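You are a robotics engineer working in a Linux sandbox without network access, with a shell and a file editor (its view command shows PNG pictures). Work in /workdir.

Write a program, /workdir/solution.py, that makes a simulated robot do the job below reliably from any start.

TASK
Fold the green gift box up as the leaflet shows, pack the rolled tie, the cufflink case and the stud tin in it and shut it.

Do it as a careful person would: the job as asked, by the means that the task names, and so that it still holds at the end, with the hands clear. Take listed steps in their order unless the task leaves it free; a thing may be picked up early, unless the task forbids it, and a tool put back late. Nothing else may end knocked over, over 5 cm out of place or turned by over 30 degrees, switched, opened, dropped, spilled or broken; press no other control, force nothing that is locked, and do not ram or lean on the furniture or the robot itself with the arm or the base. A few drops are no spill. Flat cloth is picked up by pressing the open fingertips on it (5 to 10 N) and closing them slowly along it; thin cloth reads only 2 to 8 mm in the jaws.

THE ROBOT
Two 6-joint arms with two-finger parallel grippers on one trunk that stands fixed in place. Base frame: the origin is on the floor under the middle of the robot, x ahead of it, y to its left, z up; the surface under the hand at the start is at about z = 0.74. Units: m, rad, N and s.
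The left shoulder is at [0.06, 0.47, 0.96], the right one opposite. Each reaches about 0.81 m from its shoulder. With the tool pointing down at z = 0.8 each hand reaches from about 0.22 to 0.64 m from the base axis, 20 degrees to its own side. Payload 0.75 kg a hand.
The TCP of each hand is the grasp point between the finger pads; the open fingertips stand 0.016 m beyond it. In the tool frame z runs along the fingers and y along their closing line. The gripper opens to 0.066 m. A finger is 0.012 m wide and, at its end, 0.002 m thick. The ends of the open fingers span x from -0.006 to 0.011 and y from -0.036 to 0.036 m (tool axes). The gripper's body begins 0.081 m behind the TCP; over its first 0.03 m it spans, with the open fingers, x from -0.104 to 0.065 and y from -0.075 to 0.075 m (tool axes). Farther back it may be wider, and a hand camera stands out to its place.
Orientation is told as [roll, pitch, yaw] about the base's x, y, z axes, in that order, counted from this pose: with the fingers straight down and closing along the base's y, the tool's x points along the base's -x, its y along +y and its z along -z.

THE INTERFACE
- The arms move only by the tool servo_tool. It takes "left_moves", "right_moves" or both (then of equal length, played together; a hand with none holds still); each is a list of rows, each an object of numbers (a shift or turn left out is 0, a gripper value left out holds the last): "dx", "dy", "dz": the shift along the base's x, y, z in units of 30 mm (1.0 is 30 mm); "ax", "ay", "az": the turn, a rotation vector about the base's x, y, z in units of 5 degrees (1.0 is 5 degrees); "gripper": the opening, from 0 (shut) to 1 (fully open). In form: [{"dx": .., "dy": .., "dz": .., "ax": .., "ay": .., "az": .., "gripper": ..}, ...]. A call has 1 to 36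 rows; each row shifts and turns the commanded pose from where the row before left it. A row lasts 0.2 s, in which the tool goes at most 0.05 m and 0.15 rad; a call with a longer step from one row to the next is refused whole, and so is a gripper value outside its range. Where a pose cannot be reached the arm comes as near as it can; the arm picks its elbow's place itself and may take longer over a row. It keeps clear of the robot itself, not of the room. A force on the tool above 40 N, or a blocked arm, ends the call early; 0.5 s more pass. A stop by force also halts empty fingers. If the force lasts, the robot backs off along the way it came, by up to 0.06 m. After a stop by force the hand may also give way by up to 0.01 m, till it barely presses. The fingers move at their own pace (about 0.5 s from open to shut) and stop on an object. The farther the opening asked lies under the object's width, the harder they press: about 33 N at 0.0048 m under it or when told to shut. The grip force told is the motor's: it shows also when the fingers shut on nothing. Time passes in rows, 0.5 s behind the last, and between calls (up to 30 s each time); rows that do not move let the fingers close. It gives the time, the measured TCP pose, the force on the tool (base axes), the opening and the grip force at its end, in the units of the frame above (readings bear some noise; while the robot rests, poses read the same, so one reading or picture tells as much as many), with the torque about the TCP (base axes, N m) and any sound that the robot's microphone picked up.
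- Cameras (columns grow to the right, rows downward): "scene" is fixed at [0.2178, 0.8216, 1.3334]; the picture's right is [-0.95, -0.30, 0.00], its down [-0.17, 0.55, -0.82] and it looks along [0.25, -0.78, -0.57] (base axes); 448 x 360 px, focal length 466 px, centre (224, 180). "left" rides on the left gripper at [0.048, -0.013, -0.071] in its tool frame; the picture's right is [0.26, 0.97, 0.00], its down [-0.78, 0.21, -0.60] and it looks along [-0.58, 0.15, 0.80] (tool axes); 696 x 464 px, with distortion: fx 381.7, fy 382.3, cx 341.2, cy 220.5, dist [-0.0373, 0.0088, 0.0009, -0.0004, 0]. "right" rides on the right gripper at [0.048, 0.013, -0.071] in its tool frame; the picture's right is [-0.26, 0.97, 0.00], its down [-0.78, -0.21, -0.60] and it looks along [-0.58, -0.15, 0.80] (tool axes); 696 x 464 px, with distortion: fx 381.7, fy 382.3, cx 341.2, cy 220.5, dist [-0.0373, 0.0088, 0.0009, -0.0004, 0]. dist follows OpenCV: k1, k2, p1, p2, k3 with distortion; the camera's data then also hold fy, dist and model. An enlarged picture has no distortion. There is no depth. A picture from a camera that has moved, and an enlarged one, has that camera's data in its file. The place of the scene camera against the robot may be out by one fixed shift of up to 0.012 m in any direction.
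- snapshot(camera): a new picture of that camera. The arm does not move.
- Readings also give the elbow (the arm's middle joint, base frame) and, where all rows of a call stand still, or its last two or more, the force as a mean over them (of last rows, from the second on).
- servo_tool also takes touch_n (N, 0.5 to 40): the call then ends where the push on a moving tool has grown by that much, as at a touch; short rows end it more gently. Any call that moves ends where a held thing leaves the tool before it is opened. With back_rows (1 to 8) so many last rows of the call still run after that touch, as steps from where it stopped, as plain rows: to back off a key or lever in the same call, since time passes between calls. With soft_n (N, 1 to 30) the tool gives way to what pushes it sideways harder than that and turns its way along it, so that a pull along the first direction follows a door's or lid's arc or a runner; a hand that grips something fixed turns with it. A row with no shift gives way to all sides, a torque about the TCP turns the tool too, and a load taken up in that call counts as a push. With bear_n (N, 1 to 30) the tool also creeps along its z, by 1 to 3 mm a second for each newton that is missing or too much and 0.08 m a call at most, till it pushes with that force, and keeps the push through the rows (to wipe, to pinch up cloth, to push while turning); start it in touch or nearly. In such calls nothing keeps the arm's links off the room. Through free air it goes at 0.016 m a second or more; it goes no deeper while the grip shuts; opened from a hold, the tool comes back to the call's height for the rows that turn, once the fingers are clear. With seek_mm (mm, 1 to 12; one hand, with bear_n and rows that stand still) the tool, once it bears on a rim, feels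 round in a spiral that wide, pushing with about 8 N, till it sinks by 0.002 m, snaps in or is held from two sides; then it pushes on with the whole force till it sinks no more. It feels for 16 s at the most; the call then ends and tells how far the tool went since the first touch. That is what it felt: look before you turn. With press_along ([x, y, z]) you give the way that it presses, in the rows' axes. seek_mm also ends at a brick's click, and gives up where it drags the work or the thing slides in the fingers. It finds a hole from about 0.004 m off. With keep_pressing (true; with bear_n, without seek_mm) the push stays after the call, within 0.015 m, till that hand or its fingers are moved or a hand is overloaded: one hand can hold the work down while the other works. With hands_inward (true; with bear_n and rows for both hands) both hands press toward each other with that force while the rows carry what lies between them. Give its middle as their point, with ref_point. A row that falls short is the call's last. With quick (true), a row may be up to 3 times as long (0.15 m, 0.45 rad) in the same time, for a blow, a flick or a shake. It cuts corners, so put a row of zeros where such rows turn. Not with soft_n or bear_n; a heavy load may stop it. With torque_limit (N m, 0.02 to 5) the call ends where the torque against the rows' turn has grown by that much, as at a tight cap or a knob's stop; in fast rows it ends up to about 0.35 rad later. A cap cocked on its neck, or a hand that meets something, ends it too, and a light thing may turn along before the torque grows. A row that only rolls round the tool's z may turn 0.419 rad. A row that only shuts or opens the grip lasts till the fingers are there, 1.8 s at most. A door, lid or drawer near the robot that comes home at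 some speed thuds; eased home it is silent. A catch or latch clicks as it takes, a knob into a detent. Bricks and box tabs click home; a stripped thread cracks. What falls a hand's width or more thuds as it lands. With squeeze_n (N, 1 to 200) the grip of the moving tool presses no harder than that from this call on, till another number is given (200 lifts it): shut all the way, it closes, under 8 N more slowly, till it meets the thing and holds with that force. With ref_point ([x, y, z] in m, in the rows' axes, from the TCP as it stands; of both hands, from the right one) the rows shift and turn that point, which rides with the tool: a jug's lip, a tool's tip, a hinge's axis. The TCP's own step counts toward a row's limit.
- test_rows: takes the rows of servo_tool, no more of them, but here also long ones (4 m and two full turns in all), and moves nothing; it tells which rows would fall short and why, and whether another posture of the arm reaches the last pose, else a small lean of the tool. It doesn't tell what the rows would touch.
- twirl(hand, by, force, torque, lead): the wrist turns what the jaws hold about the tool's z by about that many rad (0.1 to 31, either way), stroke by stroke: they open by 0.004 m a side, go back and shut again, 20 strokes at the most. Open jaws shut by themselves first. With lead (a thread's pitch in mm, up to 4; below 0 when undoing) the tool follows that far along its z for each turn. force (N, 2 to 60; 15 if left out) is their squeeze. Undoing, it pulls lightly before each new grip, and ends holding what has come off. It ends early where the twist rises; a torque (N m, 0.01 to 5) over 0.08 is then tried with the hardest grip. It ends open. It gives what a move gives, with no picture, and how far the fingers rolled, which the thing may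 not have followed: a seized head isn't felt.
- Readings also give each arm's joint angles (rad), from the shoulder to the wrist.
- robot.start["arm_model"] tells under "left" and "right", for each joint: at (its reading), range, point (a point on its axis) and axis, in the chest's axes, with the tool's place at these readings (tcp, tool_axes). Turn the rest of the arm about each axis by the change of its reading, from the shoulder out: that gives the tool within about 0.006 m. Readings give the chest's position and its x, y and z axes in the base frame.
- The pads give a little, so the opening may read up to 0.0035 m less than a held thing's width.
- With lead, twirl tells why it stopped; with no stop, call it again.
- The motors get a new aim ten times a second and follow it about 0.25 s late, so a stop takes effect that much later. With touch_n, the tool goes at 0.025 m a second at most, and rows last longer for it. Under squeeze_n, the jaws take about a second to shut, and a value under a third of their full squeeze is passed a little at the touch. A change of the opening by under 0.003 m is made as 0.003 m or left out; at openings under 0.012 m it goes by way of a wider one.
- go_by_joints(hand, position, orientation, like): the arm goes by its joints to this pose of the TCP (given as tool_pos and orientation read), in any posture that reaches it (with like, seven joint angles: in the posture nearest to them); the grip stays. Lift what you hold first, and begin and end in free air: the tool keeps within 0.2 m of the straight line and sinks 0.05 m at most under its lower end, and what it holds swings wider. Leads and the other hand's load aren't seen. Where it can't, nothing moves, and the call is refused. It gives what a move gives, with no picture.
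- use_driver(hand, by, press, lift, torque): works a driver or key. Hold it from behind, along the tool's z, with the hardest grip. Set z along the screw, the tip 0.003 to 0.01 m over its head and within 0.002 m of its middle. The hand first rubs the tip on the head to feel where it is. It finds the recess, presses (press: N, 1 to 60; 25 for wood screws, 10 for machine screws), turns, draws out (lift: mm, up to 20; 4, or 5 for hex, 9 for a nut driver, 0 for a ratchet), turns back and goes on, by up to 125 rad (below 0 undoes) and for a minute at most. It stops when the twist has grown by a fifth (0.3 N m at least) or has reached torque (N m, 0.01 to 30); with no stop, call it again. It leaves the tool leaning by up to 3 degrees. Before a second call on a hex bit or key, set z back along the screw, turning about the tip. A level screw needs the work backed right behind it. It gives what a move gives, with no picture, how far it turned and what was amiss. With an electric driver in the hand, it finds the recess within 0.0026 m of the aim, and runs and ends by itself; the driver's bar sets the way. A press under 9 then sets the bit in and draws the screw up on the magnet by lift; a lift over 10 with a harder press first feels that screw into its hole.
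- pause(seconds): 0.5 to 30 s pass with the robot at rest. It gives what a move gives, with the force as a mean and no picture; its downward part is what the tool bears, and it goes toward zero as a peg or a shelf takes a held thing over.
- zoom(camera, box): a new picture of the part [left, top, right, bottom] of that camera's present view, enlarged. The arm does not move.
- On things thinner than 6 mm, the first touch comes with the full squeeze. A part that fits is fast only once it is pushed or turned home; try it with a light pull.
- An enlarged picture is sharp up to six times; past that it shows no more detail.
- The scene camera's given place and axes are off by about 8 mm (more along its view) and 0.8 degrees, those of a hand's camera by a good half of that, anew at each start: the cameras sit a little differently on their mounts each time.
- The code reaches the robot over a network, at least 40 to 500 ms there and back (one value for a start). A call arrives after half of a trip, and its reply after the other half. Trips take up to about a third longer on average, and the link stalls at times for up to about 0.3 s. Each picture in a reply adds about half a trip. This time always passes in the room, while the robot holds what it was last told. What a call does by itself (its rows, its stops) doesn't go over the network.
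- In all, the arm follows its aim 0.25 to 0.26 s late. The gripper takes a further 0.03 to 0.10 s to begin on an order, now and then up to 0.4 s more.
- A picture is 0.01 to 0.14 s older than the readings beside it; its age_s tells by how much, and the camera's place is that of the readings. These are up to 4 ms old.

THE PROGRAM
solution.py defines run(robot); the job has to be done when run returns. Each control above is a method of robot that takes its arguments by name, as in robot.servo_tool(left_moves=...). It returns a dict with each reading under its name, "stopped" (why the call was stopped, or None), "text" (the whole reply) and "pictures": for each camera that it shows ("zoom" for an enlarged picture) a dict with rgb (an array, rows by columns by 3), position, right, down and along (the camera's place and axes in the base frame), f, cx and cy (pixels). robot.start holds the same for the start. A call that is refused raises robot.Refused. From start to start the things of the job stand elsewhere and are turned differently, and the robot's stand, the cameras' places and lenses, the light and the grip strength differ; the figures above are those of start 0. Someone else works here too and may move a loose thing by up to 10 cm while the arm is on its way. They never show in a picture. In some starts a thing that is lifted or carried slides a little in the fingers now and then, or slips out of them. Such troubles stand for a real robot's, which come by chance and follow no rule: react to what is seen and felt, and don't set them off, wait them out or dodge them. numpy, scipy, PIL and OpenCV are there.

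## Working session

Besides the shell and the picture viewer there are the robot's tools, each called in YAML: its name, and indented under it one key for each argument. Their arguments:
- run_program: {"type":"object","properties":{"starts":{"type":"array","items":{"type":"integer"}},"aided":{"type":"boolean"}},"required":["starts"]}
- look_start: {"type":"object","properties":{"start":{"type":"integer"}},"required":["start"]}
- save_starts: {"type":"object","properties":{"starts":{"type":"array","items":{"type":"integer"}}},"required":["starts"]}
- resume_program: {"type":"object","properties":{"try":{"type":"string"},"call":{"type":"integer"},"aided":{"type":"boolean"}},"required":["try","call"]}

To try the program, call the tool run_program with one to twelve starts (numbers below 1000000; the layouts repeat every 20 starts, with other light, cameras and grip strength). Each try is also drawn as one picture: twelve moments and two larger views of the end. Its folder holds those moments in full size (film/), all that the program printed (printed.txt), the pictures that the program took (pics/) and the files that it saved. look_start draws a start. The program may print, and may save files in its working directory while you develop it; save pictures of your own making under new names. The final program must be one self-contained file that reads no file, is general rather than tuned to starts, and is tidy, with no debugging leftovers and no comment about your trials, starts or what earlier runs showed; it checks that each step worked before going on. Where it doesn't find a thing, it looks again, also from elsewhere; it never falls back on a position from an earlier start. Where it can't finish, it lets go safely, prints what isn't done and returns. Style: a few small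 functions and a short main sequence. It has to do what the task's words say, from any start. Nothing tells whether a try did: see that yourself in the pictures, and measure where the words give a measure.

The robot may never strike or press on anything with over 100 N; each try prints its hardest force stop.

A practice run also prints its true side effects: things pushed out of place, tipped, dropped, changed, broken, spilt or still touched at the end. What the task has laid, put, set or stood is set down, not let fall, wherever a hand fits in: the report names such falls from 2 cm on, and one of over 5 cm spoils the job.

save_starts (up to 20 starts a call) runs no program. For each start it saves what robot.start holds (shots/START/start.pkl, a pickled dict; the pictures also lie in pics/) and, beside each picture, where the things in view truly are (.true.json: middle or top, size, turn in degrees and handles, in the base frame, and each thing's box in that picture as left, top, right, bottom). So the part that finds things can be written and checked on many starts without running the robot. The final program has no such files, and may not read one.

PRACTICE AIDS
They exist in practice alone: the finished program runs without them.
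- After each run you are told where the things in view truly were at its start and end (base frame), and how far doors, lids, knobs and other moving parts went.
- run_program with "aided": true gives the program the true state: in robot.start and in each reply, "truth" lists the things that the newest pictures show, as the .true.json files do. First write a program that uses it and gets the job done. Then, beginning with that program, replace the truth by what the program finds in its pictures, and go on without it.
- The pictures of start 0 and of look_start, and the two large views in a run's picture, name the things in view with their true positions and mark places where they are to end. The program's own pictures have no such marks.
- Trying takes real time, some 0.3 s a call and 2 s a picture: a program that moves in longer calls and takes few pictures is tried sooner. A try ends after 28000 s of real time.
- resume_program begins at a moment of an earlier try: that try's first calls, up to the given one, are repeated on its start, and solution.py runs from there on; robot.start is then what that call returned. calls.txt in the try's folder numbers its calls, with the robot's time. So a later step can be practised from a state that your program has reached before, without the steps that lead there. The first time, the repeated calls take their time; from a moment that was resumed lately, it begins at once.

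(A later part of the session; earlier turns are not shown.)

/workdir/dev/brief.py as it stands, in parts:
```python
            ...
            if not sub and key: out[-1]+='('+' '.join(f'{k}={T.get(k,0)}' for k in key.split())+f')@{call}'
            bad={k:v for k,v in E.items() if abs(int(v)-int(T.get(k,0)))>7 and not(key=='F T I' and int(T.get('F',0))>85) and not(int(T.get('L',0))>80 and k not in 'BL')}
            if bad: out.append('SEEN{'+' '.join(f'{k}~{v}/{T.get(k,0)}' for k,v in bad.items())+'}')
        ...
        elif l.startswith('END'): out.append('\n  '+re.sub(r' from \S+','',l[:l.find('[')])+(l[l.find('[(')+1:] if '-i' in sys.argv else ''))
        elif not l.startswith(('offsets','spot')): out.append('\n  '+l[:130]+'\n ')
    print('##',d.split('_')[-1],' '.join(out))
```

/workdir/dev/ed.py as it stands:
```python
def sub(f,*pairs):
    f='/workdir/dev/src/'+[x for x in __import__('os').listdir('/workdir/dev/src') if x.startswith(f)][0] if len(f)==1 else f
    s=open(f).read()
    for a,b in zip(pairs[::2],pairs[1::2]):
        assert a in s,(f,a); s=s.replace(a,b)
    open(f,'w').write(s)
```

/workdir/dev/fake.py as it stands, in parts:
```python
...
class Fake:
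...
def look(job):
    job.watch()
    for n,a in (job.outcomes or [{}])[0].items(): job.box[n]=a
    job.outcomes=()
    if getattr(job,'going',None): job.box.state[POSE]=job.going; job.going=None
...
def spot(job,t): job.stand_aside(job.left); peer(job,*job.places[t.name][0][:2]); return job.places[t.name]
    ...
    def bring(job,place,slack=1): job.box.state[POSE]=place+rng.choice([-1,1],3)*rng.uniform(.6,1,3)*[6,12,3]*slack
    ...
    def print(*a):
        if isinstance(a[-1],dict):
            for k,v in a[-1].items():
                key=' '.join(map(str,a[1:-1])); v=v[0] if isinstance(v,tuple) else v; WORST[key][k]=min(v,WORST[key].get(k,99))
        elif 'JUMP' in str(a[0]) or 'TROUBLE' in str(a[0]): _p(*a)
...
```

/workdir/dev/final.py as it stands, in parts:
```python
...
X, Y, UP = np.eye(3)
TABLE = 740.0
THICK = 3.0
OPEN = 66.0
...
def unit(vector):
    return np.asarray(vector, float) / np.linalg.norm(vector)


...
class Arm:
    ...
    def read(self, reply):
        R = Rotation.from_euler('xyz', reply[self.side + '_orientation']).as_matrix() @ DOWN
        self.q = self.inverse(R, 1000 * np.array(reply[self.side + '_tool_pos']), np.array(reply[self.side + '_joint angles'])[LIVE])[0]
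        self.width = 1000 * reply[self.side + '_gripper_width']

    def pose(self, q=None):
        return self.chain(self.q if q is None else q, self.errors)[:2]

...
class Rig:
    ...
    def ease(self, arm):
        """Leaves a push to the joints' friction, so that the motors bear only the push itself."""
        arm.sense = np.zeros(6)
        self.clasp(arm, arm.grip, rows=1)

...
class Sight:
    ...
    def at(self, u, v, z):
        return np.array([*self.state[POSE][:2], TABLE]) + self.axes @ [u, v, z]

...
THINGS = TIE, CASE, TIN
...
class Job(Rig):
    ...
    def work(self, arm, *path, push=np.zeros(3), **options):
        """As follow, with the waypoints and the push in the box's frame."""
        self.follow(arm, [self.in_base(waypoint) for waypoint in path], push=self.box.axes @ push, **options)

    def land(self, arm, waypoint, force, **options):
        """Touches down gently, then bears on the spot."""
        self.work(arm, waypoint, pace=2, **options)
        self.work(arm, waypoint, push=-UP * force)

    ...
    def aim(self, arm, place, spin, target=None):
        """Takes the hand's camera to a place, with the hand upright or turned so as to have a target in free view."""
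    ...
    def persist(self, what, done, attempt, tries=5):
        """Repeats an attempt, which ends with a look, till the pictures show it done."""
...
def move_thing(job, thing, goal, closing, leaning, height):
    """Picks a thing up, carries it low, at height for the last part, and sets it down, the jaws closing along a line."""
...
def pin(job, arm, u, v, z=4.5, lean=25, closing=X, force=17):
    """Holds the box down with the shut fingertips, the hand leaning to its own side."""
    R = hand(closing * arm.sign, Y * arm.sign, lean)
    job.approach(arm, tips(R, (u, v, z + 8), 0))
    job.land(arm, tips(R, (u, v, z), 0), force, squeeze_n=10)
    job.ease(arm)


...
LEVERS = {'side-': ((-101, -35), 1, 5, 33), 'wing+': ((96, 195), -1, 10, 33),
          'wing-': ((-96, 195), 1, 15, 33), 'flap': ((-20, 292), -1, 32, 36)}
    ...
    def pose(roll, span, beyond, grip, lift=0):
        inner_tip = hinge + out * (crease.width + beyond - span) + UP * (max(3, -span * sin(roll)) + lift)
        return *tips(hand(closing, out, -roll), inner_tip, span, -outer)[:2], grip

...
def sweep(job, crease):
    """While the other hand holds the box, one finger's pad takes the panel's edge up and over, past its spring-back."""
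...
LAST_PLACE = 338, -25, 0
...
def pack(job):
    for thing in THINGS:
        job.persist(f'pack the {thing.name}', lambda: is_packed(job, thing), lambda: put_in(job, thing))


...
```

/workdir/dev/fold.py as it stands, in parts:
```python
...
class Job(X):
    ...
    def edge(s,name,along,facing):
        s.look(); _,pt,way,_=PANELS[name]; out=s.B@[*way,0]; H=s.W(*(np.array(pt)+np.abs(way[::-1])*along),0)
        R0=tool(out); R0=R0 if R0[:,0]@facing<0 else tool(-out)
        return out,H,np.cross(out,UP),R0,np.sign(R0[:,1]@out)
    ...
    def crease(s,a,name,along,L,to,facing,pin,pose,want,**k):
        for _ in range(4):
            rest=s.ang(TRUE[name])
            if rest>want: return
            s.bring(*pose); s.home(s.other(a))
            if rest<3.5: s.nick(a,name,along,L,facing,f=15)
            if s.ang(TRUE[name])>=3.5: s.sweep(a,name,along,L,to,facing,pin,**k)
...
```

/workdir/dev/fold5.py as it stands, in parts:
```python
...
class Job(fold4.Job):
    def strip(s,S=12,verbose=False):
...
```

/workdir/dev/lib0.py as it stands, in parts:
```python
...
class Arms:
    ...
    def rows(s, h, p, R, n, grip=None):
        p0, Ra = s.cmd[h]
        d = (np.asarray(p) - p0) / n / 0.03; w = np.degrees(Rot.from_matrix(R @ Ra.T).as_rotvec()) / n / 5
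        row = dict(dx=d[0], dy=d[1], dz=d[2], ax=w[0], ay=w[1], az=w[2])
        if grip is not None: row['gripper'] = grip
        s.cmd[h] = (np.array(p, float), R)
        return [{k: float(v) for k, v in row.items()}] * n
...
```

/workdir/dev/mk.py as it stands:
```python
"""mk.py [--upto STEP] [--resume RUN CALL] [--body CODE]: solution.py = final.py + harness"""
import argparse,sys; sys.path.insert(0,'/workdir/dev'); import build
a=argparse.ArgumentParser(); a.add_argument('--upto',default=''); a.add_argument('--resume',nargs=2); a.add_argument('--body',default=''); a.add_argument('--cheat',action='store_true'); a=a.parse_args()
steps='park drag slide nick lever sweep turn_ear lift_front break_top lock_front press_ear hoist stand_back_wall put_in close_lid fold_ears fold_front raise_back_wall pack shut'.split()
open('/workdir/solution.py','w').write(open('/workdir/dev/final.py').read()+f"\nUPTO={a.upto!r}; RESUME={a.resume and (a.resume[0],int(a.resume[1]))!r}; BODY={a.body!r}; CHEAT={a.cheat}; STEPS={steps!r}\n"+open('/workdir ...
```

View /tmp/a.png

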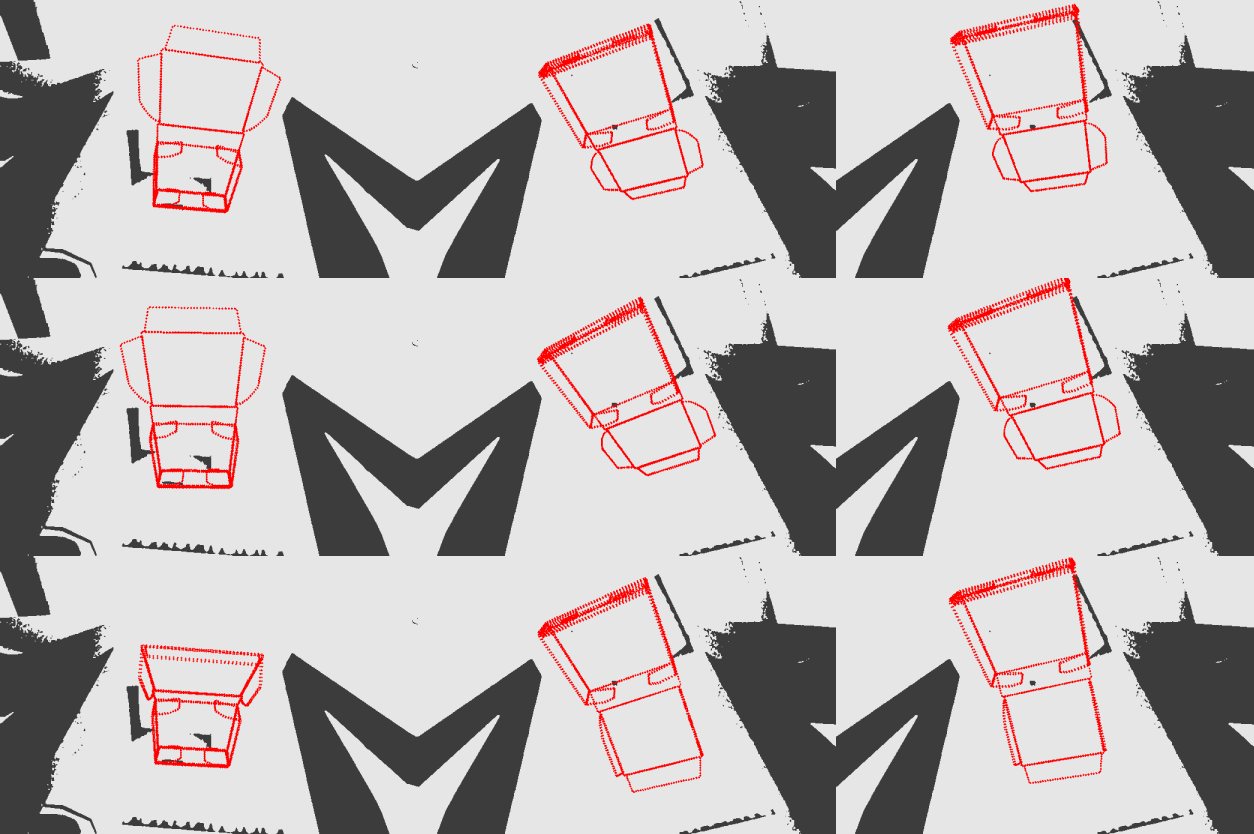

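```bash
cd /workdir; cat > dev/t13.py <<'E'
import sys,glob,re,numpy as np
for d in sorted(glob.glob(f'/workdir/runs/{sys.argv[1]}_*')):
    lines=[re.sub(r'\s+',' ',l).strip().replace('[ ','[') for l in open(d+'/fine.txt')]; step=''; k=0
    for i,l in enumerate(lines):
        m=re.match(r'(\w+ .*)t=\d+$',l)
        if m: step=m[1]; k=i
        if l.startswith('.. call') and 'force' in l:
            print(d.split('_')[-1],step,'#',i-k,re.sub(r'stopped in|\(\w+ hand\).*limit','',l)[8:40])
            for j in (i-2,i-1): print('      ',lines[j].split('|')[0])
E
python3 dev/t13.py 072
```

```text
start20 drag (330, 55, 0)  # 3 112 left  row 3  at 40 N (the re
       111 l [-53.2 -59.5 10.6] [9.5 -39.4 7.8] w 65.9 F [7.8 -11.5 13.4] 
       112 l [-52.9 -59.9 10.9] [9.7 -39.6 8. ] w 65.9 F [-0.3 -1.9 1.2] 
start20 drag (345, 5, 0)  # 6 349 right  row 5  at 40 N (the r
       348 r [31.2 -133.6 3.8] [-34.5 -133.6 3.8] w 65.7 F [16. 10.1 30.2] 
       349 r [31.2 -132.9 4.2] [-34.5 -132.9 4.2] w 65.7 F [-0.5 -1. 2.8] 
start21 sweep side-  # 23 229 right  row 3  at 40 N (the r
       228 r [-69.4 -53.7 22.4] [-3.5 -54.6 25.4] w 66.0 F [-17.5 -13.5 21.4] 
       229 r [-66.6 -53.1 18.5] [-0.7 -53.6 21.3] w 66.0 F [3.9 4.1 4.5] 
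start21 break_top  # 7 376 left  row 7  at 40 N (the re
       375 l [-7.1 63.6 8.1] [-7.1 63.6 8.1] w 0.0 F [-6.1 7.5 11.5] 
       376 l [-6.9 63. 8.1] [-6.9 63. 8.1] w 0.0 F [-3. 2.7 5. ] 
start22 slide (338, -25, 0)  # 8 812 right  row 3  at 48 N (the r
       !! stud tin moved 32 to [0.34, -0.053, 0.766] call 812 hand 0.06 away
       812 r [3. -84.8 50.4] [2.9 -82.7 50.4] w 2.1 F [4.7 7.4 6. ] 
start23 drag (330, 55, 0)  # 6 101 left  row 11  at 40 N (the r
       100 l [-33.9 51.7 5.3] [32. 51.3 5.3] w 65.9 F [6.4 -6.3 29.6] 
       101 l [-35.3 47.5 5.3] [30.6 46.6 5.4] w 65.9 F [6.2 -9. 1.2] 
start23 break_top  # 7 365 left  row 7  at 49 N (the re
       364 l [-4.8 59.6 8.4] [-4.8 59.6 8.4] w 0.0 F [-7.5 10.7 14.5] 
       365 l [-5.4 59.3 8.1] [-5.4 59.3 8.1] w 0.0 F [-4.1 3.8 5.7] 
start23 lock_front  # 7 400 left  row 6  at 46 N (the re
       399 l [-5.3 61. 8.3] [-5.3 61. 8.3] w 0.0 F [-5.6 9.7 15.5] 
       400 l [-4.6 59.1 9.9] [-4.6 59.1 9.9] w 0.0 F [-0.2 -0.4 1. ] 
start31 drag (389, 50, 6)  # 6 179 left  row 14  at 40 N (the r
       178 l [-33.8 51.6 4.9] [32.3 51.2 5.1] w 66.1 F [6.5 -11.7 25.1] 
       179 l [-26.7 52.6 4.9] [39.1 54.2 5.2] w 65.8 F [1.8 -1.6 3.7] 
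start31 sweep side-  # 8 241 left  row 7  at 45 N (the re
       240 l [17.6 56.2 8. ] [17.6 56.2 8. ] w 0.0 F [-8.3 9.5 9.2] 
       241 l [20.4 55.5 8. ] [20.4 55.5 8. ] w 0.0 F [0.7 -1.9 0.4] 
start31 drag (345, 5, 0)  # 6 329 right  row 6  at 40 N (the r
       328 r [27.3 -135. 4.4] [-38.2 -133.6 4.4] w 65.5 F [9.2 7.3 27.1] 
       329 r [29.8 -132.9 7.6] [-36.3 -131.8 7.7] w 66.1 F [-10.6 -7.1 2.9] 
start31 lift_front  # 16 404 right  row 4  at 40 N (the r
       403 r [-6. -198. -0.2] [-6.1 -134. 2.5] w 64.0 F [-12.9 -14.7 19.1] 
       404 r [-4.7 -190.3 0.2] [-4.2 -128. 3.1] w 62.3 F [4.3 6.9 -1.1] 
start31 lift_front  # 9 421 left  row 7  at 43 N (the re
       420 l [-3.1 59.1 8. ] [-3.1 59.1 8. ] w 0.0 F [-5.4 8.2 14.5] 
       421 l [-4. 58.2 8.2] [-3.7 58.2 8.2] w 0.3 F [-1.8 0.2 0.6] 
start31 lift_front  # 16 445 right  row 4  at 40 N (the r
       444 r [-7.5 -200.7 -0. ] [-6.4 -136.8 2.5] w 64.0 F [-2.6 -5.1 24.6] 
       445 r [-6.7 -196.9 0.1] [-5.9 -134. 3. ] w 63.0 F [5. 6.8 -1.4] 
start31 sweep wing-  # 14 645 left  row 2  at 40 N (the re
       644 l [-58.1 244.7 17.5] [-124.1 244.4 14.1] w 66.1 F [-11.9 3.6 -10.3] 
       645 l [-57.2 241.4 26.2] [-122.8 239.7 21.9] w 65.8 F [3. -2.8 4.1] 
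start31 sweep wing-  # 8 693 right  row 9  at 40 N (the r
       692 r [19.7 139.4 8.4] [19.7 139.4 8.4] w 0.0 F [-3.3 -4. 9.2] 
       693 r [19.8 139.8 8.7] [19.8 139.8 8.7] w 0.0 F [-5.9 -4.8 2.5] 
start32 nick side+  # 5 179 left  row 4  at 40 N (the re
       178 l [143. 63. 6.9] [77.4 62.8 13.2] w 65.9 F [2.1 -3.1 3.4] 
       179 l [143.6 62.9 0.2] [79.4 62.1 7.3] w 64.6 F [1. -2.1 6.5] 
start32 lift_front  # 16 426 right  row 4  at 40 N (the r
       425 r [-2.5 -195.7 -0.2] [-1.4 -131.2 2.5] w 64.6 F [0.9 -0.6 24.9] 
       426 r [-2.2 -191.1 -0.1] [0.3 -125.6 2.8] w 65.6 F [3. 4.7 -0.5] 
start32 lift_front  # 16 450 right  row 4  at 40 N (the r
       449 r [-1.8 -194.9 -0.1] [-1.3 -129.3 2.8] w 65.6 F [0.2 -1.3 20.2] 
       450 r [-1.4 -190.1 -0.3] [-0.4 -124.6 2.6] w 65.6 F [2.6 5.7 -1.5] 
```

```bash
cd /workdir; cat > dev/t14.py <<'E'
import sys,glob,re,numpy as np
V=r'\[([^\]]*)\]'
for d in sorted(glob.glob(f'/workdir/runs/{sys.argv[1]}_*'))[:int(sys.argv[2])]:
    lines=[re.sub(r'\s+',' ',l).strip().replace('[ ','[') for l in open(d+'/fine.txt')]; step=''; rows=[]
    print('##',d[-7:])
    for l in lines:
        m=re.match(r'(\w+ .*)t=\d+$',l)
        if m: step=m[1]
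        m=re.match(rf'(\d+) (\w) {V} {V} w (\S+) F {V}',l)
        if m: rows.append((step,int(m[1]),m[2],np.array(m[3].split(),float),float(m[5]),np.array(m[6].split(),float)))
    for a,b,c,e in zip(rows,rows[1:],rows[2:],rows[3:]):
        if a[2]==b[2]==c[2]==e[2] and max(x[4] for x in (a,b,c,e))<1 and a[3][2]-b[3][2]>2 and abs(b[3][2]-c[3][2])<2 and abs(e[3][2]-c[3][2])<1 and c[5][2]>15 and a[3][2]<66:
            print(f'{a[0][:18]:18} {b[2]} z {a[3][2]:.1f} {b[3][2]:.1f} {c[3][2]:.1f} | Fz {b[5][2]:.0f} {c[5][2]:.0f} {e[5][2]:.0f} | mag {np.linalg.norm(c[5]):.0f} {np.linalg.norm(e[5]):.0f}')
E
python3 dev/t14.py 072 2
```

```text
## start20
sweep side+        r z 14.3 7.0 6.6 | Fz 10 25 21 | mag 28 23
lever side-        r z 15.8 6.2 5.9 | Fz 11 27 22 | mag 27 22
sweep side-        l z 15.4 8.1 7.7 | Fz 10 26 21 | mag 28 22
turn_ear back ear- r z 15.1 6.0 5.3 | Fz 8 30 21 | mag 30 21
turn_ear front ear l z 13.8 7.3 6.8 | Fz 11 30 22 | mag 32 22
drag (345, 5, 0)   r z 12.8 6.1 5.6 | Fz 8 21 14 | mag 23 15
turn_ear front ear l z 13.6 7.2 6.7 | Fz 13 34 23 | mag 34 24
lift_front         l z 14.5 9.0 8.4 | Fz 8 24 18 | mag 27 19
break_top          l z 15.7 8.7 8.3 | Fz 11 31 24 | mag 31 24
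lock_front         l z 13.1 8.5 8.2 | Fz 10 28 26 | mag 29 26
lever wing+        l z 15.0 7.1 7.0 | Fz 8 23 19 | mag 24 19
sweep wing+        r z 13.9 7.6 7.2 | Fz 11 27 23 | mag 28 24
lever wing-        l z 14.0 7.2 7.0 | Fz 12 32 22 | mag 32 22
sweep wing-        r z 13.7 7.6 6.9 | Fz 5 24 20 | mag 31 26
lever flap         l z 14.2 7.0 6.6 | Fz 13 35 26 | mag 36 26
sweep flap         r z 12.9 7.8 7.3 | Fz 10 27 23 | mag 28 23
press_ear back ear r z 14.8 3.6 2.2 | Fz 4 18 13 | mag 22 13
slide (338, -25, 0 r z 11.7 2.7 2.2 | Fz 6 24 16 | mag 29 22
hoist              r z 13.9 2.7 2.2 | Fz 6 28 24 | mag 34 25
stand_back_wall    r z 12.9 3.1 2.3 | Fz 4 24 17 | mag 26 17
slide (338, -25, 0 r z 59.4 51.3 50.9 | Fz 5 18 12 | mag 21 12
## start21
sweep side+        r z 11.9 7.5 7.1 | Fz 11 29 25 | mag 30 27
lever side-        r z 12.8 6.8 6.2 | Fz 7 23 16 | mag 23 16
sweep side-        l z 14.2 7.6 6.9 | Fz 8 33 22 | mag 33 23
drag (384, 35, 3)  r z 17.4 6.8 6.1 | Fz 9 26 18 | mag 28 19
turn_ear front ear l z 13.8 6.7 6.2 | Fz 14 30 22 | mag 31 22
drag (345, 5, 0)   r z 19.8 6.7 6.0 | Fz 11 34 25 | mag 37 26
turn_ear front ear l z 12.9 6.6 6.0 | Fz 14 26 20 | mag 27 20
lift_front         l z 12.5 7.8 7.3 | Fz 12 28 21 | mag 29 21
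break_top          l z 13.8 8.3 7.5 | Fz 8 27 20 | mag 28 22
lock_front         l z 15.7 8.3 7.7 | Fz 11 27 22 | mag 28 23
lever wing+        l z 13.0 6.8 5.8 | Fz 4 23 15 | mag 29 16
sweep wing+        r z 12.8 8.1 7.7 | Fz 9 27 22 | mag 29 25
lever wing-        l z 11.7 7.2 6.3 | Fz 7 22 14 | mag 27 16
sweep wing-        r z 12.2 8.4 7.5 | Fz 8 28 24 | mag 28 26
lever flap         l z 13.2 6.6 6.0 | Fz 10 30 22 | mag 30 23
sweep flap         r z 13.1 8.7 8.1 | Fz 10 25 23 | mag 25 23
press_ear back ear r z 12.7 4.4 2.8 | Fz 5 17 10 | mag 21 13
slide (338, -25, 0 r z 10.4 3.3 3.0 | Fz 4 18 13 | mag 21 13
hoist              r z 11.6 3.7 3.1 | Fz 5 24 16 | mag 28 16
stand_back_wall    r z 13.0 3.5 2.7 | Fz 6 22 18 | mag 34 23
```

```bash
cd /workdir/dev; cat > /tmp/e.py <<'E'
import sys; sys.path.insert(0,'/workdir/dev')
from ed import sub
sub('b',"""        self.width = 1000 * reply[self.side + '_gripper_width']
""","""        self.width = 1000 * reply[self.side + '_gripper_width']
        self.force = np.linalg.norm(reply[self.side + '_wrist_force'])
""")
sub('f','''    def land(self, arm, waypoint, force, **options):
        """Touches down gently, then bears on the spot."""
        self.work(arm, waypoint, pace=2, **options)
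        self.work(arm, waypoint, push=-UP * force)
''','''    def land(self, arm, waypoint, force, most=33, finger=0, **options):
        """Feels for the surface and bears on it with a force, or with less where the arm would read more than most;
        gives the waypoint at which it touches, and the push."""
        R, p, grip = waypoint
        self.work(arm, (R, p - UP * 2, grip), pace=2, push=-UP * 2, finger=finger, **options)
        touching = R, np.r_[p[:2], arm.pose()[1][2] - TABLE], grip
        self.work(arm, touching, push=-UP * force * 0.6, finger=finger)
        push = -UP * np.clip(force * 0.6 + most - arm.force, force * 0.4, force)
        self.work(arm, touching, push=push, finger=finger)
        return touching, push
''',
'''        self.aim(self.left, np.array([np.clip(x, 320, 380) + 50, np.clip(y, 0, 140) + 260, 1130]), -100)
        self.aim(self.right, np.array([np.clip(x, 320, 400) - 88, np.clip(y, -80, 55) - 165, 1130]), 70)
''','''        ahead, aside, spin = (-10, 400, 85) if 'front' in self.box.fixed else (50, 260, 70)
        self.aim(self.left, np.array([np.clip(x, 320, 380) + ahead, np.clip(y + aside, 260, 400), 1130]), -100)
        self.aim(self.right, np.array([np.clip(x, 320, 400) - 88, np.clip(y, -80, 55) - 165, 1130]), spin)
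''')
sub('h','''def pin(job, arm, u, v, z=4.5, lean=25, closing=X, force=17):''','''def pin(job, arm, u, v, z=6, lean=25, closing=X, force=23):''',
'''        job.land(arm, start, 18)
        job.work(arm, start, end, push=unit(shift) * 12 - UP * 18)
''','''        touching, push = job.land(arm, start, 18, most=24)
        job.work(arm, touching, (end[0], end[1] + touching[1] - start[1], OPEN), push=push - unit(shift) * push[2] * 2 / 3)
''',
'''    job.box[crease.name] = max(job.box[crease.name], 8)
''','',
'''        bring(job, crease.place, slack=1.25)
        start = lever if crease.name in LEVERS else nick
        (start if job.box[crease.name] < 3 else sweep)(job, crease)
    job.persist(f'bend the {crease.name} panel', lambda: job.box[crease.name] > crease.least, attempt, tries=9)''',
'''        if job.box[crease.name] < 30:
            bring(job, crease.place, slack=1.25)
            (lever if crease.name in LEVERS else nick)(job, crease)
        bring(job, crease.place, slack=1.25)
        sweep(job, crease)
    job.persist(f'bend the {crease.name} panel', lambda: job.box[crease.name] > crease.least, attempt, tries=7)''',
'''max(job.box[crease.name], 0), 9 if''','''job.box[crease.name] if job.box[crease.name] >= 30 else 8, 9 if''')
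sub('i','''    job.work(arm, pad(-190, 0), pace=2, push=-UP * 8, finger=-1)
    job.ease(arm)
    pin(job, job.left, 0, 60, lean=35)
    for top in (19, 45):
        job.work(arm, pad(-190, 0), pace=6, push=-UP * 8, finger=-1)
        job.work(arm, edge(0), pace=2, push=Y * 12 - UP * 9, finger=-1)
''','''    pin(job, job.left, 0, 60, lean=35)
    for top in (19, 45):
        (R, p, _), push = job.land(arm, pad(-190, 0), 10, most=19, finger=-1)
        job.work(arm, (R, p + Y * 6.8, OPEN), pace=2, push=Y * 12 + push, finger=-1)
''','''            job.work(arm, pad(-192, 22))
''','''            job.work(arm, pad(-192, 22), pad(-191, 8))
''')
sub('g','''    before = goal + unit(foot - goal) * min(190, np.linalg.norm(foot - goal) / 2) if height > 45 else (nearer + goal) / 2
''','''    before = goal + (foot - goal) * (min(1, 200 / np.linalg.norm(foot - goal)) if height > 45 else 0.5)
''')
sub('j','''    move_thing(job, thing, job.box.at(*thing.berth, THICK), job.box.axes @ thing.closing, False, 66)
    spot(job, thing)
''','''    move_thing(job, thing, job.box.at(*thing.berth, THICK), job.box.axes @ thing.closing, False, 66)
    job.look()
    spot(job, thing)
''','''def pack(job):
    for thing in THINGS:
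''','''def pack(job):
    bring(job, LAST_PLACE, slack=1.5)
    for thing in THINGS * 2:
''','''    bring(job, LAST_PLACE, slack=1.5)
    left, right = job.arms
''','''    bring(job, LAST_PLACE, slack=2.2)
    left, right = job.arms
''')
E
python3 /tmp/e.py; grep -n "pin(job\|job.land" src/*.py | cut -c1-150; cat fake.py | head -70
```

```text
src/h_creases.py:3:def pin(job, arm, u, v, z=6, lean=25, closing=X, force=23):
src/h_creases.py:7:    job.land(arm, tips(R, (u, v, z), 0), force, squeeze_n=10)
src/h_creases.py:39:        touching, push = job.land(arm, start, 18, most=24)
src/h_creases.py:118:    pin(job, holder, *pin_at)
src/h_creases.py:135:    pin(job, job.other(arm), *crease.pin_at, lean=crease.pin_lean)
src/i_walls.py:18:    pin(job, job.other(arm), 0, -160 if end > 0 else 180)
src/i_walls.py:46:    pin(job, job.left, 0, 60, lean=35)
src/i_walls.py:48:        (R, p, _), push = job.land(arm, pad(-190, 0), 10, most=19, finger=-1)
src/i_walls.py:67:    pin(job, job.left, 0, 60, lean=35)
src/i_walls.py:98:        pin(job, job.left, 0, 60, lean=35)
src/i_walls.py:114:            job.land(arm, tips(hand(Y), (u, -77, 51), 0), 18, squeeze_n=10)
src/j_lid.py:19:    pin(job, job.right, 0, -15, z=3, lean=22, closing=-Y, force=15)
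src/j_lid.py:35:    pin(job, job.right, 0, 5, z=3, lean=22, closing=-Y, force=20)
src/j_lid.py:73:    pin(job, job.right, 0, 5, z=3, lean=22, closing=-Y, force=20)
src/j_lid.py:113:    pin(job, right, 0, -78.5, z=51, lean=35, closing=-Y, force=15)
"""dry run of solution.py's motions without physics: ideal arms, the estimator is told that all went as expected"""
import sys,os,pickle,json; sys.path.insert(0,'/workdir/dev'); import build, final, clear
from final import *
np.set_printoptions(precision=1,suppress=True,linewidth=190)
from lay import things
os.chdir('/workdir')
class Fake:
    class Refused(Exception): pass
    def __init__(s,n): s.start=pickle.load(open(f'shots/{n}/start.pkl','rb'))
NEAR={}; COUNT=[0,0]
def play(job,arm,joints,grips,loads=None,**k):
    other=job.other(arm); COUNT[0]+=(len(joints)-1)//36+1; COUNT[1]+=len(joints)
    if np.abs(np.diff(np.vstack([arm.goal,joints]),axis=0)).max()>0.3: print('   JUMP',arm.side,[f.name for f in __import__('traceback').extract_stack()[-5:-1]],np.degrees(np.vstack([arm.goal,joints])).round()[max(0,np.abs(np.diff(np.vstack([arm.goal,joints]),axis=0)).max(1).argmax()-2):][:6])
    Q=np.degrees(joints); lo,hi=np.degrees(arm.range.T); m=np.minimum(Q-lo,hi-Q)[:,[0,1,3,4,5]].min()
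    for key,val,lim in (('lim%d'%[0,1,3,4,5][np.minimum(Q-lo,hi-Q)[:,[0,1,3,4,5]].min(0).argmin()],m,14),('pitch',np.abs(Q[:,4]).min(),14),('elbow',Q[:,2].min(),33)):
        if val<NEAR.get(arm.side[0]+key,lim): NEAR[arm.side[0]+key]=round(val)
    for q,g in list(zip(joints,grips))[::-2]:
        A={n.replace('front ear','fear').replace('back ear','bear'):job.box[n] for n in NAMES}
        for key,(d,what) in clear.report({arm.side:(*arm.pose(q),g),other.side:(*other.pose(),other.width)},job.box.at(0,0,0),job.box.axes,A).items():
            if 'card' not in key and d<NEAR.get(key,(25,))[0]: NEAR[key]=(round(d),str(what))
    arm.q=arm.goal=arm.aim=np.array(joints[-1]); arm.grip=grips[-1]; arm.load=np.zeros(6) if loads is None else loads[-1]; arm.width=max(arm.grip,getattr(job,'holding',0) if arm.grip==0 else 0)
    job.clicks+=1
Job.play=play
def look(job):
    job.watch()
    for n,a in (job.outcomes or [{}])[0].items(): job.box[n]=a
    job.outcomes=()
    if getattr(job,'going',None): job.box.state[POSE]=job.going; job.going=None
Job.look=look; Job.photo=lambda job,arm:None
def wrap(name):
    f=getattr(final,name)
    def g(job,*a):
        if name=='slide': job.going=a[0]
        if name=='drag':
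            arm,(p0,p1),*_=next(drags(job,a[0])); sp=p0[1]+p0[0][:,2]*TIP; sh=(p1[1]+p1[0][:,2]*TIP-sp)*.93; v=sp[1]
            yaw=job.box.state[POSE][2]+np.degrees(-0.7*sh[0]*(v-65)/((v-65)**2+167**2)); job.going=(*(job.box.at(*sp+sh)-about(UP,yaw)@sp)[:2],yaw); job.nd=getattr(job,'nd','')+f' {arm.side[0]}{v:.0f}'; job.nd+='(%d)'%min((np.array([*job.going[:2],0])+about(UP,yaw)@[0,v,0])[0] for v in (-130,230))
        job.holding=a[0].width if name in('park','put_in') else 56 if name=='nick' else 0
        f(job,*a)
        if NEAR or V: print(' ',name,*[getattr(x,'name',x) for x in a],dict(NEAR))
        NEAR.clear()
    setattr(final,name,g)
for n in 'park drag slide nick lever sweep turn_ear lift_front break_top lock_front press_ear hoist stand_back_wall put_in close_lid'.split(): wrap(n)
def spot(job,t): job.stand_aside(job.left); peer(job,*job.places[t.name][0][:2]); return job.places[t.name]
final.spot=spot
if '-r' in sys.argv:
    import collections; WORST=collections.defaultdict(dict); rng=np.random.default_rng(0); _p=print
    def bring(job,place,slack=1): job.box.state[POSE]=place+rng.choice([-1,1],3)*rng.uniform(.6,1,3)*[6,12,3]*slack
    final.bring=bring
    def print(*a):
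        if isinstance(a[-1],dict):
            for k,v in a[-1].items():
                key=' '.join(map(str,a[1:-1])); v=v[0] if isinstance(v,tuple) else v; WORST[key][k]=min(v,WORST[key].get(k,99))
        elif 'JUMP' in str(a[0]) or 'TROUBLE' in str(a[0]): _p(*a)
    __import__('atexit').register(lambda:[_p(k,v) for k,v in WORST.items()])
V='-v' in sys.argv; P=np.load('dev/true_poses.npy')
for n in map(int,[a for a in sys.argv[1:] if a[0]!='-']):
    job=Job(Fake(n)); T={**things(n+20),**things(n)}; job.box.state[POSE]=P[n]*[1000,1000,180/np.pi]; print('start',n)
    for t in THINGS: job.places[t.name]=np.r_[1000*np.array(T.get(t.name,{'centre':[.55,-.2]})['centre'][:2]),TABLE],T.get(t.name,{'yaw':0})['yaw']
    job.box.locate=lambda *a:0; job.box.fit=lambda *a,**k:[1]; final.Photo=lambda *a:None
    if '-r' in sys.argv:
        for a in job.arms: a.errors=rng.normal(size=11)*ARM_DOUBT[:11]*.7
    here=job.box.state[POSE].copy(); job.box.locate=lambda *a:job.box.state.__setitem__(POSE,here)
    try:
        job.calibrate(); print('  cal',dict(NEAR)); NEAR.clear(); clear_the_table(job); print('  parked',[p[0][:2] for p in job.places.values()])
        if '-p' in sys.argv: bring(job,SIDES[0].place); bring(job,SIDES[1].place); print('  drags',job.nd); continue
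        for c in SIDES: bend(job,c)
        fold_ears(job); fold_front(job)
        for c in LID_PARTS: bend(job,c)
        raise_back_wall(job); pack(job); shut(job)
    except Trouble as e: print('TROUBLE',e)
```

```bash
cd /workdir/dev; cat > /tmp/e.py <<'E'
import sys; sys.path.insert(0,'/workdir/dev')
from ed import sub
sub('i',"(u, -77, 51), 0), 18, squeeze_n=10)","(u, -77, 52), 0), 23, squeeze_n=10)")
E
python3 /tmp/e.py
python3 - <<'E'
s=open('/workdir/dev/brief.py').read()
s=s.replace("""and not(key=='F T I' and int(T.get('F',0))>85)""","""and not(k in 'TI' and int(T.get('F',0))>85)""")
s=s.replace("""        elif not l.startswith(('offsets','spot')): out""","""        elif l.startswith('spot'):
            if not l.endswith('tilt 0') and 'tilt' in l: out.append('TILT:'+l[5:])
        elif l.startswith('!!'):
            m=re.match(r'!! (.*) moved (\\d+) .*call (\\d+)',l)
            if int(m[2])>32 or 'box' in m[1]: out.append(f'!!{m[1].split()[-1]}{m[2]}@{m[3]}')
        elif 'force on the tool' in l: pass
        elif not l.startswith(('offsets',)): out""")
open('/workdir/dev/brief.py','w').write(s)
E
python3 fake.py 3 2>&1 | tail -30 | cut -c1-200; cd ..; python3 dev/brief.py 072 22
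```

```text
start 3
  cal {'llim4': 1}
  park rolled tie {'r-leaf': (-87, 'finger'), 'rlim1': 10}
  parked [array([ 550., -290.]), array([ 370., -290.]), array([ 460., -290.])]
  nick side+ {'llim5': 13}
  sweep side+ {'hands': (24, 'cam/d405')}
  sweep side- {'r-plate': (14, 'rail'), 'hands': (24, 'd405/cam')}
  turn_ear front ear+ {'rlim1': 14}
  lever wing+ {'r-plate': (20, 'rail')}
  sweep wing+ {'hands': (15, 'cam/d405')}
  lever wing- {'r-leaf': (10, 'rail')}
  sweep wing- {'rlim1': 12}
  sweep flap {'hands': (14, 'rail/d405')}
  put_in cufflink case {'rlim1': 13}
[658, 5803]
## start22 par:case par:tin par:tie d d nick(s+=4)@142 d sweep(s+=82)@188 d d lever(s-=12)@234 sweep(s-=83)@267 turn(be-=78)@287 turn(fe-=78)@307 turn d(be+=80)@339 turn(fe+=81)@358 lift(F=42 T=1 I=1)@385 break(F=23 T=41 I=1 s-=77 s+=78)@405 lock clickclick(F=90 T=81 I=98)@459 SEEN{fe-~74/90 fe+~72/90} s lever(w+=10)@491 sweep(w+=96)@524 s lever(w-=12)@556 sweep(w-=92)@589 lever(fl=10)@609 sweep(fl=53)@636 press(be-=94)@658 press s(be+=96)@692 hoist(B=13 L=-1)@714 stand(B=28 L=0)@738 put:tie !!tie59@744 
  pack the rolled tie: the jaws missed the rolled tie
 (B=28 L=0)@754 put:tie put:case put:tin TILT:stud tin [808] [335.3 -81. ] 0 err [4.3 5. ] z 0.768 tilt 52 close s <812 right 3  at 48 N >(B=87 L=93 fl=87)@857 
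  END t=1934 calls 857 wall 1681 cpu 98 
```

```bash
cd /workdir; python3 dev/mk.py; cp -r dev/src dev/src_073
```

```text
(no output)
```

run_program:
  starts: [24,25,26,27,28,29,30,33,34,35,31,32]
  aided: true

```text
start 24: the program ran to its end; ended at 2428 s after 997 calls; force stops 0; side effects: none; picture: runs/073_start24/film.png
truly, at the start (base frame, m): green gift box middle [0.435, 0.035, 0.741], turned 5.0 degrees; rolled tie middle [0.623, -0.142, 0.757], turned -28.0 degrees; green gift box inside top [0.435, 0.036, 0.743], turned 5.0 degrees; cufflink case middle [0.601, -0.234, 0.753], turned 42.0 degrees; stud tin middle [0.435, -0.218, 0.751], turned -61.0 degrees; green gift box inner wall middle [0.45, -0.125, 0.741], turned to 0.0 degrees (shut 90.0, open 0.0); green gift box left back ear middle [0.31, 0.128, 0.741], turned to 0.0 degrees (shut 90.0, open 0.0); green gift box left side middle [0.32, 0.024, 0.741], turned to 0.0 degrees (shut 90.0, open 0.0); green gift box back wall middle [0.425, 0.14, 0.741], turned to -0.0 degrees (shut 90.0, open 0.0); green gift box wall top middle [0.448, -0.098, 0.741], turned to -0.0 degrees (shut 90.0, open 0.0); green gift box front wall middle [0.445, -0.071, 0.741], turned to -0.0 degrees (shut 90.0, open 0.0); green gift box left lid wing middle [0.31, 0.233, 0.741], turned to 0.0 degrees (shut 90.0, open 0.0); green gift box lid middle [0.415, 0.24, 0.741], turned to 0.0 degrees (shut 90.0, open 0.0); green gift box left front ear middle [0.33, -0.083, 0.741], turned to -0.0 degrees (shut 90.0, open 0.0); green gift box right front ear middle [0.56, -0.061, 0.741], turned to -0.0 degrees (shut 90.0, open 0.0); green gift box right back ear middle [0.54, 0.15, 0.741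], turned to 0.0 degrees (shut 90.0, open 0.0)
truly, at the end (base frame, m): green gift box middle [0.345, -0.022, 0.741], turned 0.0 degrees; rolled tie middle [0.299, -0.01, 0.76], turned -73.0 degrees; green gift box inside top [0.345, -0.02, 0.743], turned 0.0 degrees; cufflink case middle [0.385, -0.003, 0.756], turned 1.0 degrees; stud tin middle [0.286, -0.295, 0.751], turned -90.0 degrees; green gift box lid flap middle [0.343, 0.235, 0.862], turned to 57.2 degrees (shut 90.0, open 0.0); green gift box wall top middle [0.345, -0.1, 0.79], turned to 79.4 degrees (shut 90.0, open 0.0); green gift box lid middle [0.344, 0.168, 0.804], turned to -0.2 degrees (shut 90.0, open 0.0); green gift box left lid wing middle [0.258, 0.161, 0.822], turned to 92.7 degrees (shut 90.0, open 0.0); green gift box right lid wing middle [0.431, 0.162, 0.822], turned to 90.7 degrees (shut 90.0, open 0.0); green gift box left front ear middle [0.283, -0.1, 0.766], turned to 89.6 degrees (shut 90.0, open 0.0); green gift box inner wall middle [0.345, -0.096, 0.767], turned to 99.6 degrees (shut 90.0, open 0.0); green gift box front wall middle [0.345, -0.103, 0.766], turned to 89.5 degrees (shut 90.0, open 0.0); green gift box left side middle [0.253, -0.022, 0.766], turned to 88.7 degrees (shut 90.0, open 0.0); green gift box right front ear middle [0.407, -0.1, 0.765], turned to 89.6 degrees (shut 90.0, open 0.0); green gift box left back ear middle [0.279, 0.052, 0.766], turned to 97.9 degrees (shut 90.0, open 0.0)
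truly, parts that move: green gift box inner wall turns from 90 (shut) to 0 (open) degrees: 0 at the start, 0 to 109.4 on the way, 99.6 at the end; green gift box left back ear turns from 90 (shut) to 0 (open) degrees: 0 at the start, -54.8 to 172 on the way, 97.9 at the end; green gift box left side turns from 90 (shut) to 0 (open) degrees: 0 at the start, 0 to 155 on the way, 88.7 at the end; green gift box back wall turns from 90 (shut) to 0 (open) degrees: -0 at the start, -2.4 to 81.6 on the way, 30.3 at the end; green gift box wall top turns from 90 (shut) to 0 (open) degrees: -0 at the start, -0.2 to 97.7 on the way, 79.4 at the end; green gift box front wall turns from 90 (shut) to 0 (open) degrees: -0 at the start, -1.3 to 90 on the way, 89.5 at the end; green gift box left lid wing turns from 90 (shut) to 0 (open) degrees: 0 at the start, 0 to 172 on the way, 92.7 at the end; green gift box lid turns from 90 (shut) to 0 (open) degrees: 0 at the start, -0.9 to 10.1 on the way, -0.2 at the end

start 25: the program ran to its end; ended at 1867 s after 902 calls; force stops 0; side effects: none; picture: runs/073_start25/film.png
truly, at the start (base frame, m): green gift box middle [0.307, 0.114, 0.741], turned 0.0 degrees; rolled tie middle [0.408, -0.127, 0.757], turned -167.0 degrees; green gift box inside top [0.307, 0.115, 0.743], turned 0.0 degrees; cufflink case middle [0.324, -0.125, 0.753], turned 33.0 degrees; stud tin middle [0.499, 0.069, 0.751], turned -75.0 degrees; green gift box inner wall middle [0.309, -0.047, 0.741], turned to 0.0 degrees (shut 90.0, open 0.0); green gift box wall top middle [0.309, -0.02, 0.741], turned to -0.0 degrees (shut 90.0, open 0.0); green gift box front wall middle [0.308, 0.008, 0.741], turned to -0.0 degrees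 (shut 90.0, open 0.0); green gift box back wall middle [0.307, 0.219, 0.741], turned to -0.0 degrees (shut 90.0, open 0.0); green gift box right front ear middle [0.424, 0.007, 0.741], turned to -0.0 degrees (shut 90.0, open 0.0); green gift box right side middle [0.423, 0.115, 0.741], turned to 0.0 degrees (shut 90.0, open 0.0); green gift box right back ear middle [0.422, 0.22, 0.741], turned to 0.0 degrees (shut 90.0, open 0.0); green gift box left side middle [0.192, 0.113, 0.741], turned to 0.0 degrees (shut 90.0, open 0.0); green gift box left front ear middle [0.193, 0.005, 0.741], turned to -0.0 degrees (shut 90.0, open 0.0); green gift box left back ear middle [0.191, 0.218, 0.741], turned to 0.0 degrees (shut 90.0, open 0.0); green gift box lid middle [0.306, 0.32, 0.741], turned to 0.0 degrees (shut 90.0, open 0.0)
truly, at the end (base frame, m): green gift box middle [0.346, -0.028, 0.741], turned -2.0 degrees; green gift box wall top middle [0.343, -0.107, 0.79], turned to 86.7 degrees (shut 90.0, open 0.0); green gift box lid flap middle [0.343, -0.099, 0.767], turned to 86.2 degrees (shut 90.0, open 0.0); green gift box front wall middle [0.343, -0.11, 0.766], turned to 89.4 degrees (shut 90.0, open 0.0); green gift box inner wall middle [0.343, -0.103, 0.766], turned to 92.4 degrees (shut 90.0, open 0.0); green gift box lid middle [0.346, -0.021, 0.788], turned to 93.4 degrees (shut 90.0, open 0.0); green gift box left lid wing middle [0.259, -0.021, 0.77], turned to 90.9 degrees (shut 90.0, open 0.0); green gift box left side middle [0.254, -0.025, 0.766], turned to 89.4 degrees (shut 90.0, open 0.0); green gift box right lid wing middle [0.433, -0.027, 0.77], turned to 90.7 degrees (shut 90.0, open 0.0); green gift box left back ear middle [0.284, 0.052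, 0.766], turned to 89.4 degrees (shut 90.0, open 0.0); green gift box right side middle [0.437, -0.031, 0.766], turned to 91.5 degrees (shut 90.0, open 0.0); green gift box back wall middle [0.349, 0.054, 0.766], turned to 87.4 degrees (shut 90.0, open 0.0); box leaflet middle [0.676, 0.154, 0.873], turned -99.0 degrees
truly, parts that move: green gift box inner wall turns from 90 (shut) to 0 (open) degrees: 0 at the start, -0.1 to 109 on the way, 92.4 at the end; green gift box wall top turns from 90 (shut) to 0 (open) degrees: -0 at the start, -0.2 to 96.2 on the way, 86.7 at the end; green gift box front wall turns from 90 (shut) to 0 (open) degrees: -0 at the start, -2.5 to 90.5 on the way, 89.4 at the end; green gift box back wall turns from 90 (shut) to 0 (open) degrees: -0 at the start, -3.4 to 90.7 on the way, 87.4 at the end; green gift box right front ear turns from 90 (shut) to 0 (open) degrees: -0 at the start, -28 to 151.2 on the way, 89.6 at the end; green gift box right side turns from 90 (shut) to 0 (open) degrees: 0 at the start, 0 to 147.1 on the way, 91.5 at the end; green gift box right back ear turns from 90 (shut) to 0 (open) degrees: 0 at the start, -28 to 172 on the way, 89.5 at the end; green gift box left side turns from 90 (shut) to 0 (open) degrees: 0 at the start, 0 to 159.6 on the way, 89.4 at the end

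start 26: the program ran to its end; ended at 2055 s after 881 calls; force stops 0; side effects: none; picture: runs/073_start26/film.png
truly, at the start (base frame, m): green gift box middle [0.473, 0.122, 0.741], turned -1.0 degrees; rolled tie middle [0.324, -0.146, 0.757], turned -1.0 degrees; green gift box inside top [0.473, 0.123, 0.743], turned -1.0 degrees; cufflink case middle [0.642, -0.108, 0.753], turned 80.0 degrees; stud tin middle [0.308, -0.042, 0.751], turned 98.0 degrees; green gift box left side middle [0.357, 0.123, 0.741], turned to 0.0 degrees (shut 90.0, open 0.0); green gift box left back ear middle [0.359, 0.228, 0.741], turned to 0.0 degrees (shut 90.0, open 0.0); green gift box left front ear middle [0.356, 0.016, 0.741], turned to -0.0 degrees (shut 90.0, open 0.0); green gift box back wall middle [0.474, 0.227, 0.741], turned to -0.0 degrees (shut 90.0, open 0.0); green gift box front wall middle [0.471, 0.016, 0.741], turned to -0.0 degrees (shut 90.0, open 0.0); green gift box wall top middle [0.471, -0.012, 0.741], turned to -0.0 degrees (shut 90.0, open 0.0); green gift box left lid wing middle [0.37, 0.332, 0.741], turned to 0.0 degrees (shut 90.0, open 0.0); green gift box inner wall middle [0.471, -0.038, 0.741], turned to 0.0 degrees (shut 90.0, open 0.0); green gift box lid middle [0.476, 0.328, 0.741], turned to 0.0 degrees (shut 90.0, open 0.0); green gift box right side middle [0.588, 0.12, 0.741], turned to 0.0 degrees (shut 90.0, open 0.0); green gift box right back ear middle [0.59, 0.225, 0.741], turned to 0.0 degrees (shut 90.0, open 0.0)
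truly, at the end (base frame, m): green gift box middle [0.344, -0.034, 0.741], turned -2.0 degrees; green gift box inside top [0.344, -0.032, 0.743], turned -2.0 degrees; green gift box wall top middle [0.341, -0.112, 0.79], turned to 84.7 degrees (shut 90.0, open 0.0); green gift box front wall middle [0.341, -0.115, 0.766], turned to 89.4 degrees (shut 90.0, open 0.0); green gift box inner wall middle [0.341, -0.108, 0.767], turned to 94.5 degrees (shut 90.0, open 0.0); green gift box lid flap middle [0.341, -0.104, 0.766], turned to 85.6 degrees (shut 90.0, open 0.0); green gift box lid middle [0.344, -0.027, 0.787], turned to 94.1 degrees (shut 90.0, open 0.0); green gift box left lid wing middle [0.258, -0.026, 0.769], turned to 92.3 degrees (shut 90.0, open 0.0); green gift box left side middle [0.253, -0.03, 0.766], turned to 90.5 degrees (shut 90.0, open 0.0); green gift box right lid wing middle [0.431, -0.032, 0.769], turned to 90.7 degrees (shut 90.0, open 0.0); green gift box left back ear middle [0.283, 0.047, 0.765], turned to 89.7 degrees (shut 90.0, open 0.0); green gift box right side middle [0.435, -0.037, 0.766], turned to 91.4 degrees (shut 90.0, open 0.0); green gift box back wall middle [0.347, 0.049, 0.766], turned to 87.5 degrees (shut 90.0, open 0.0)
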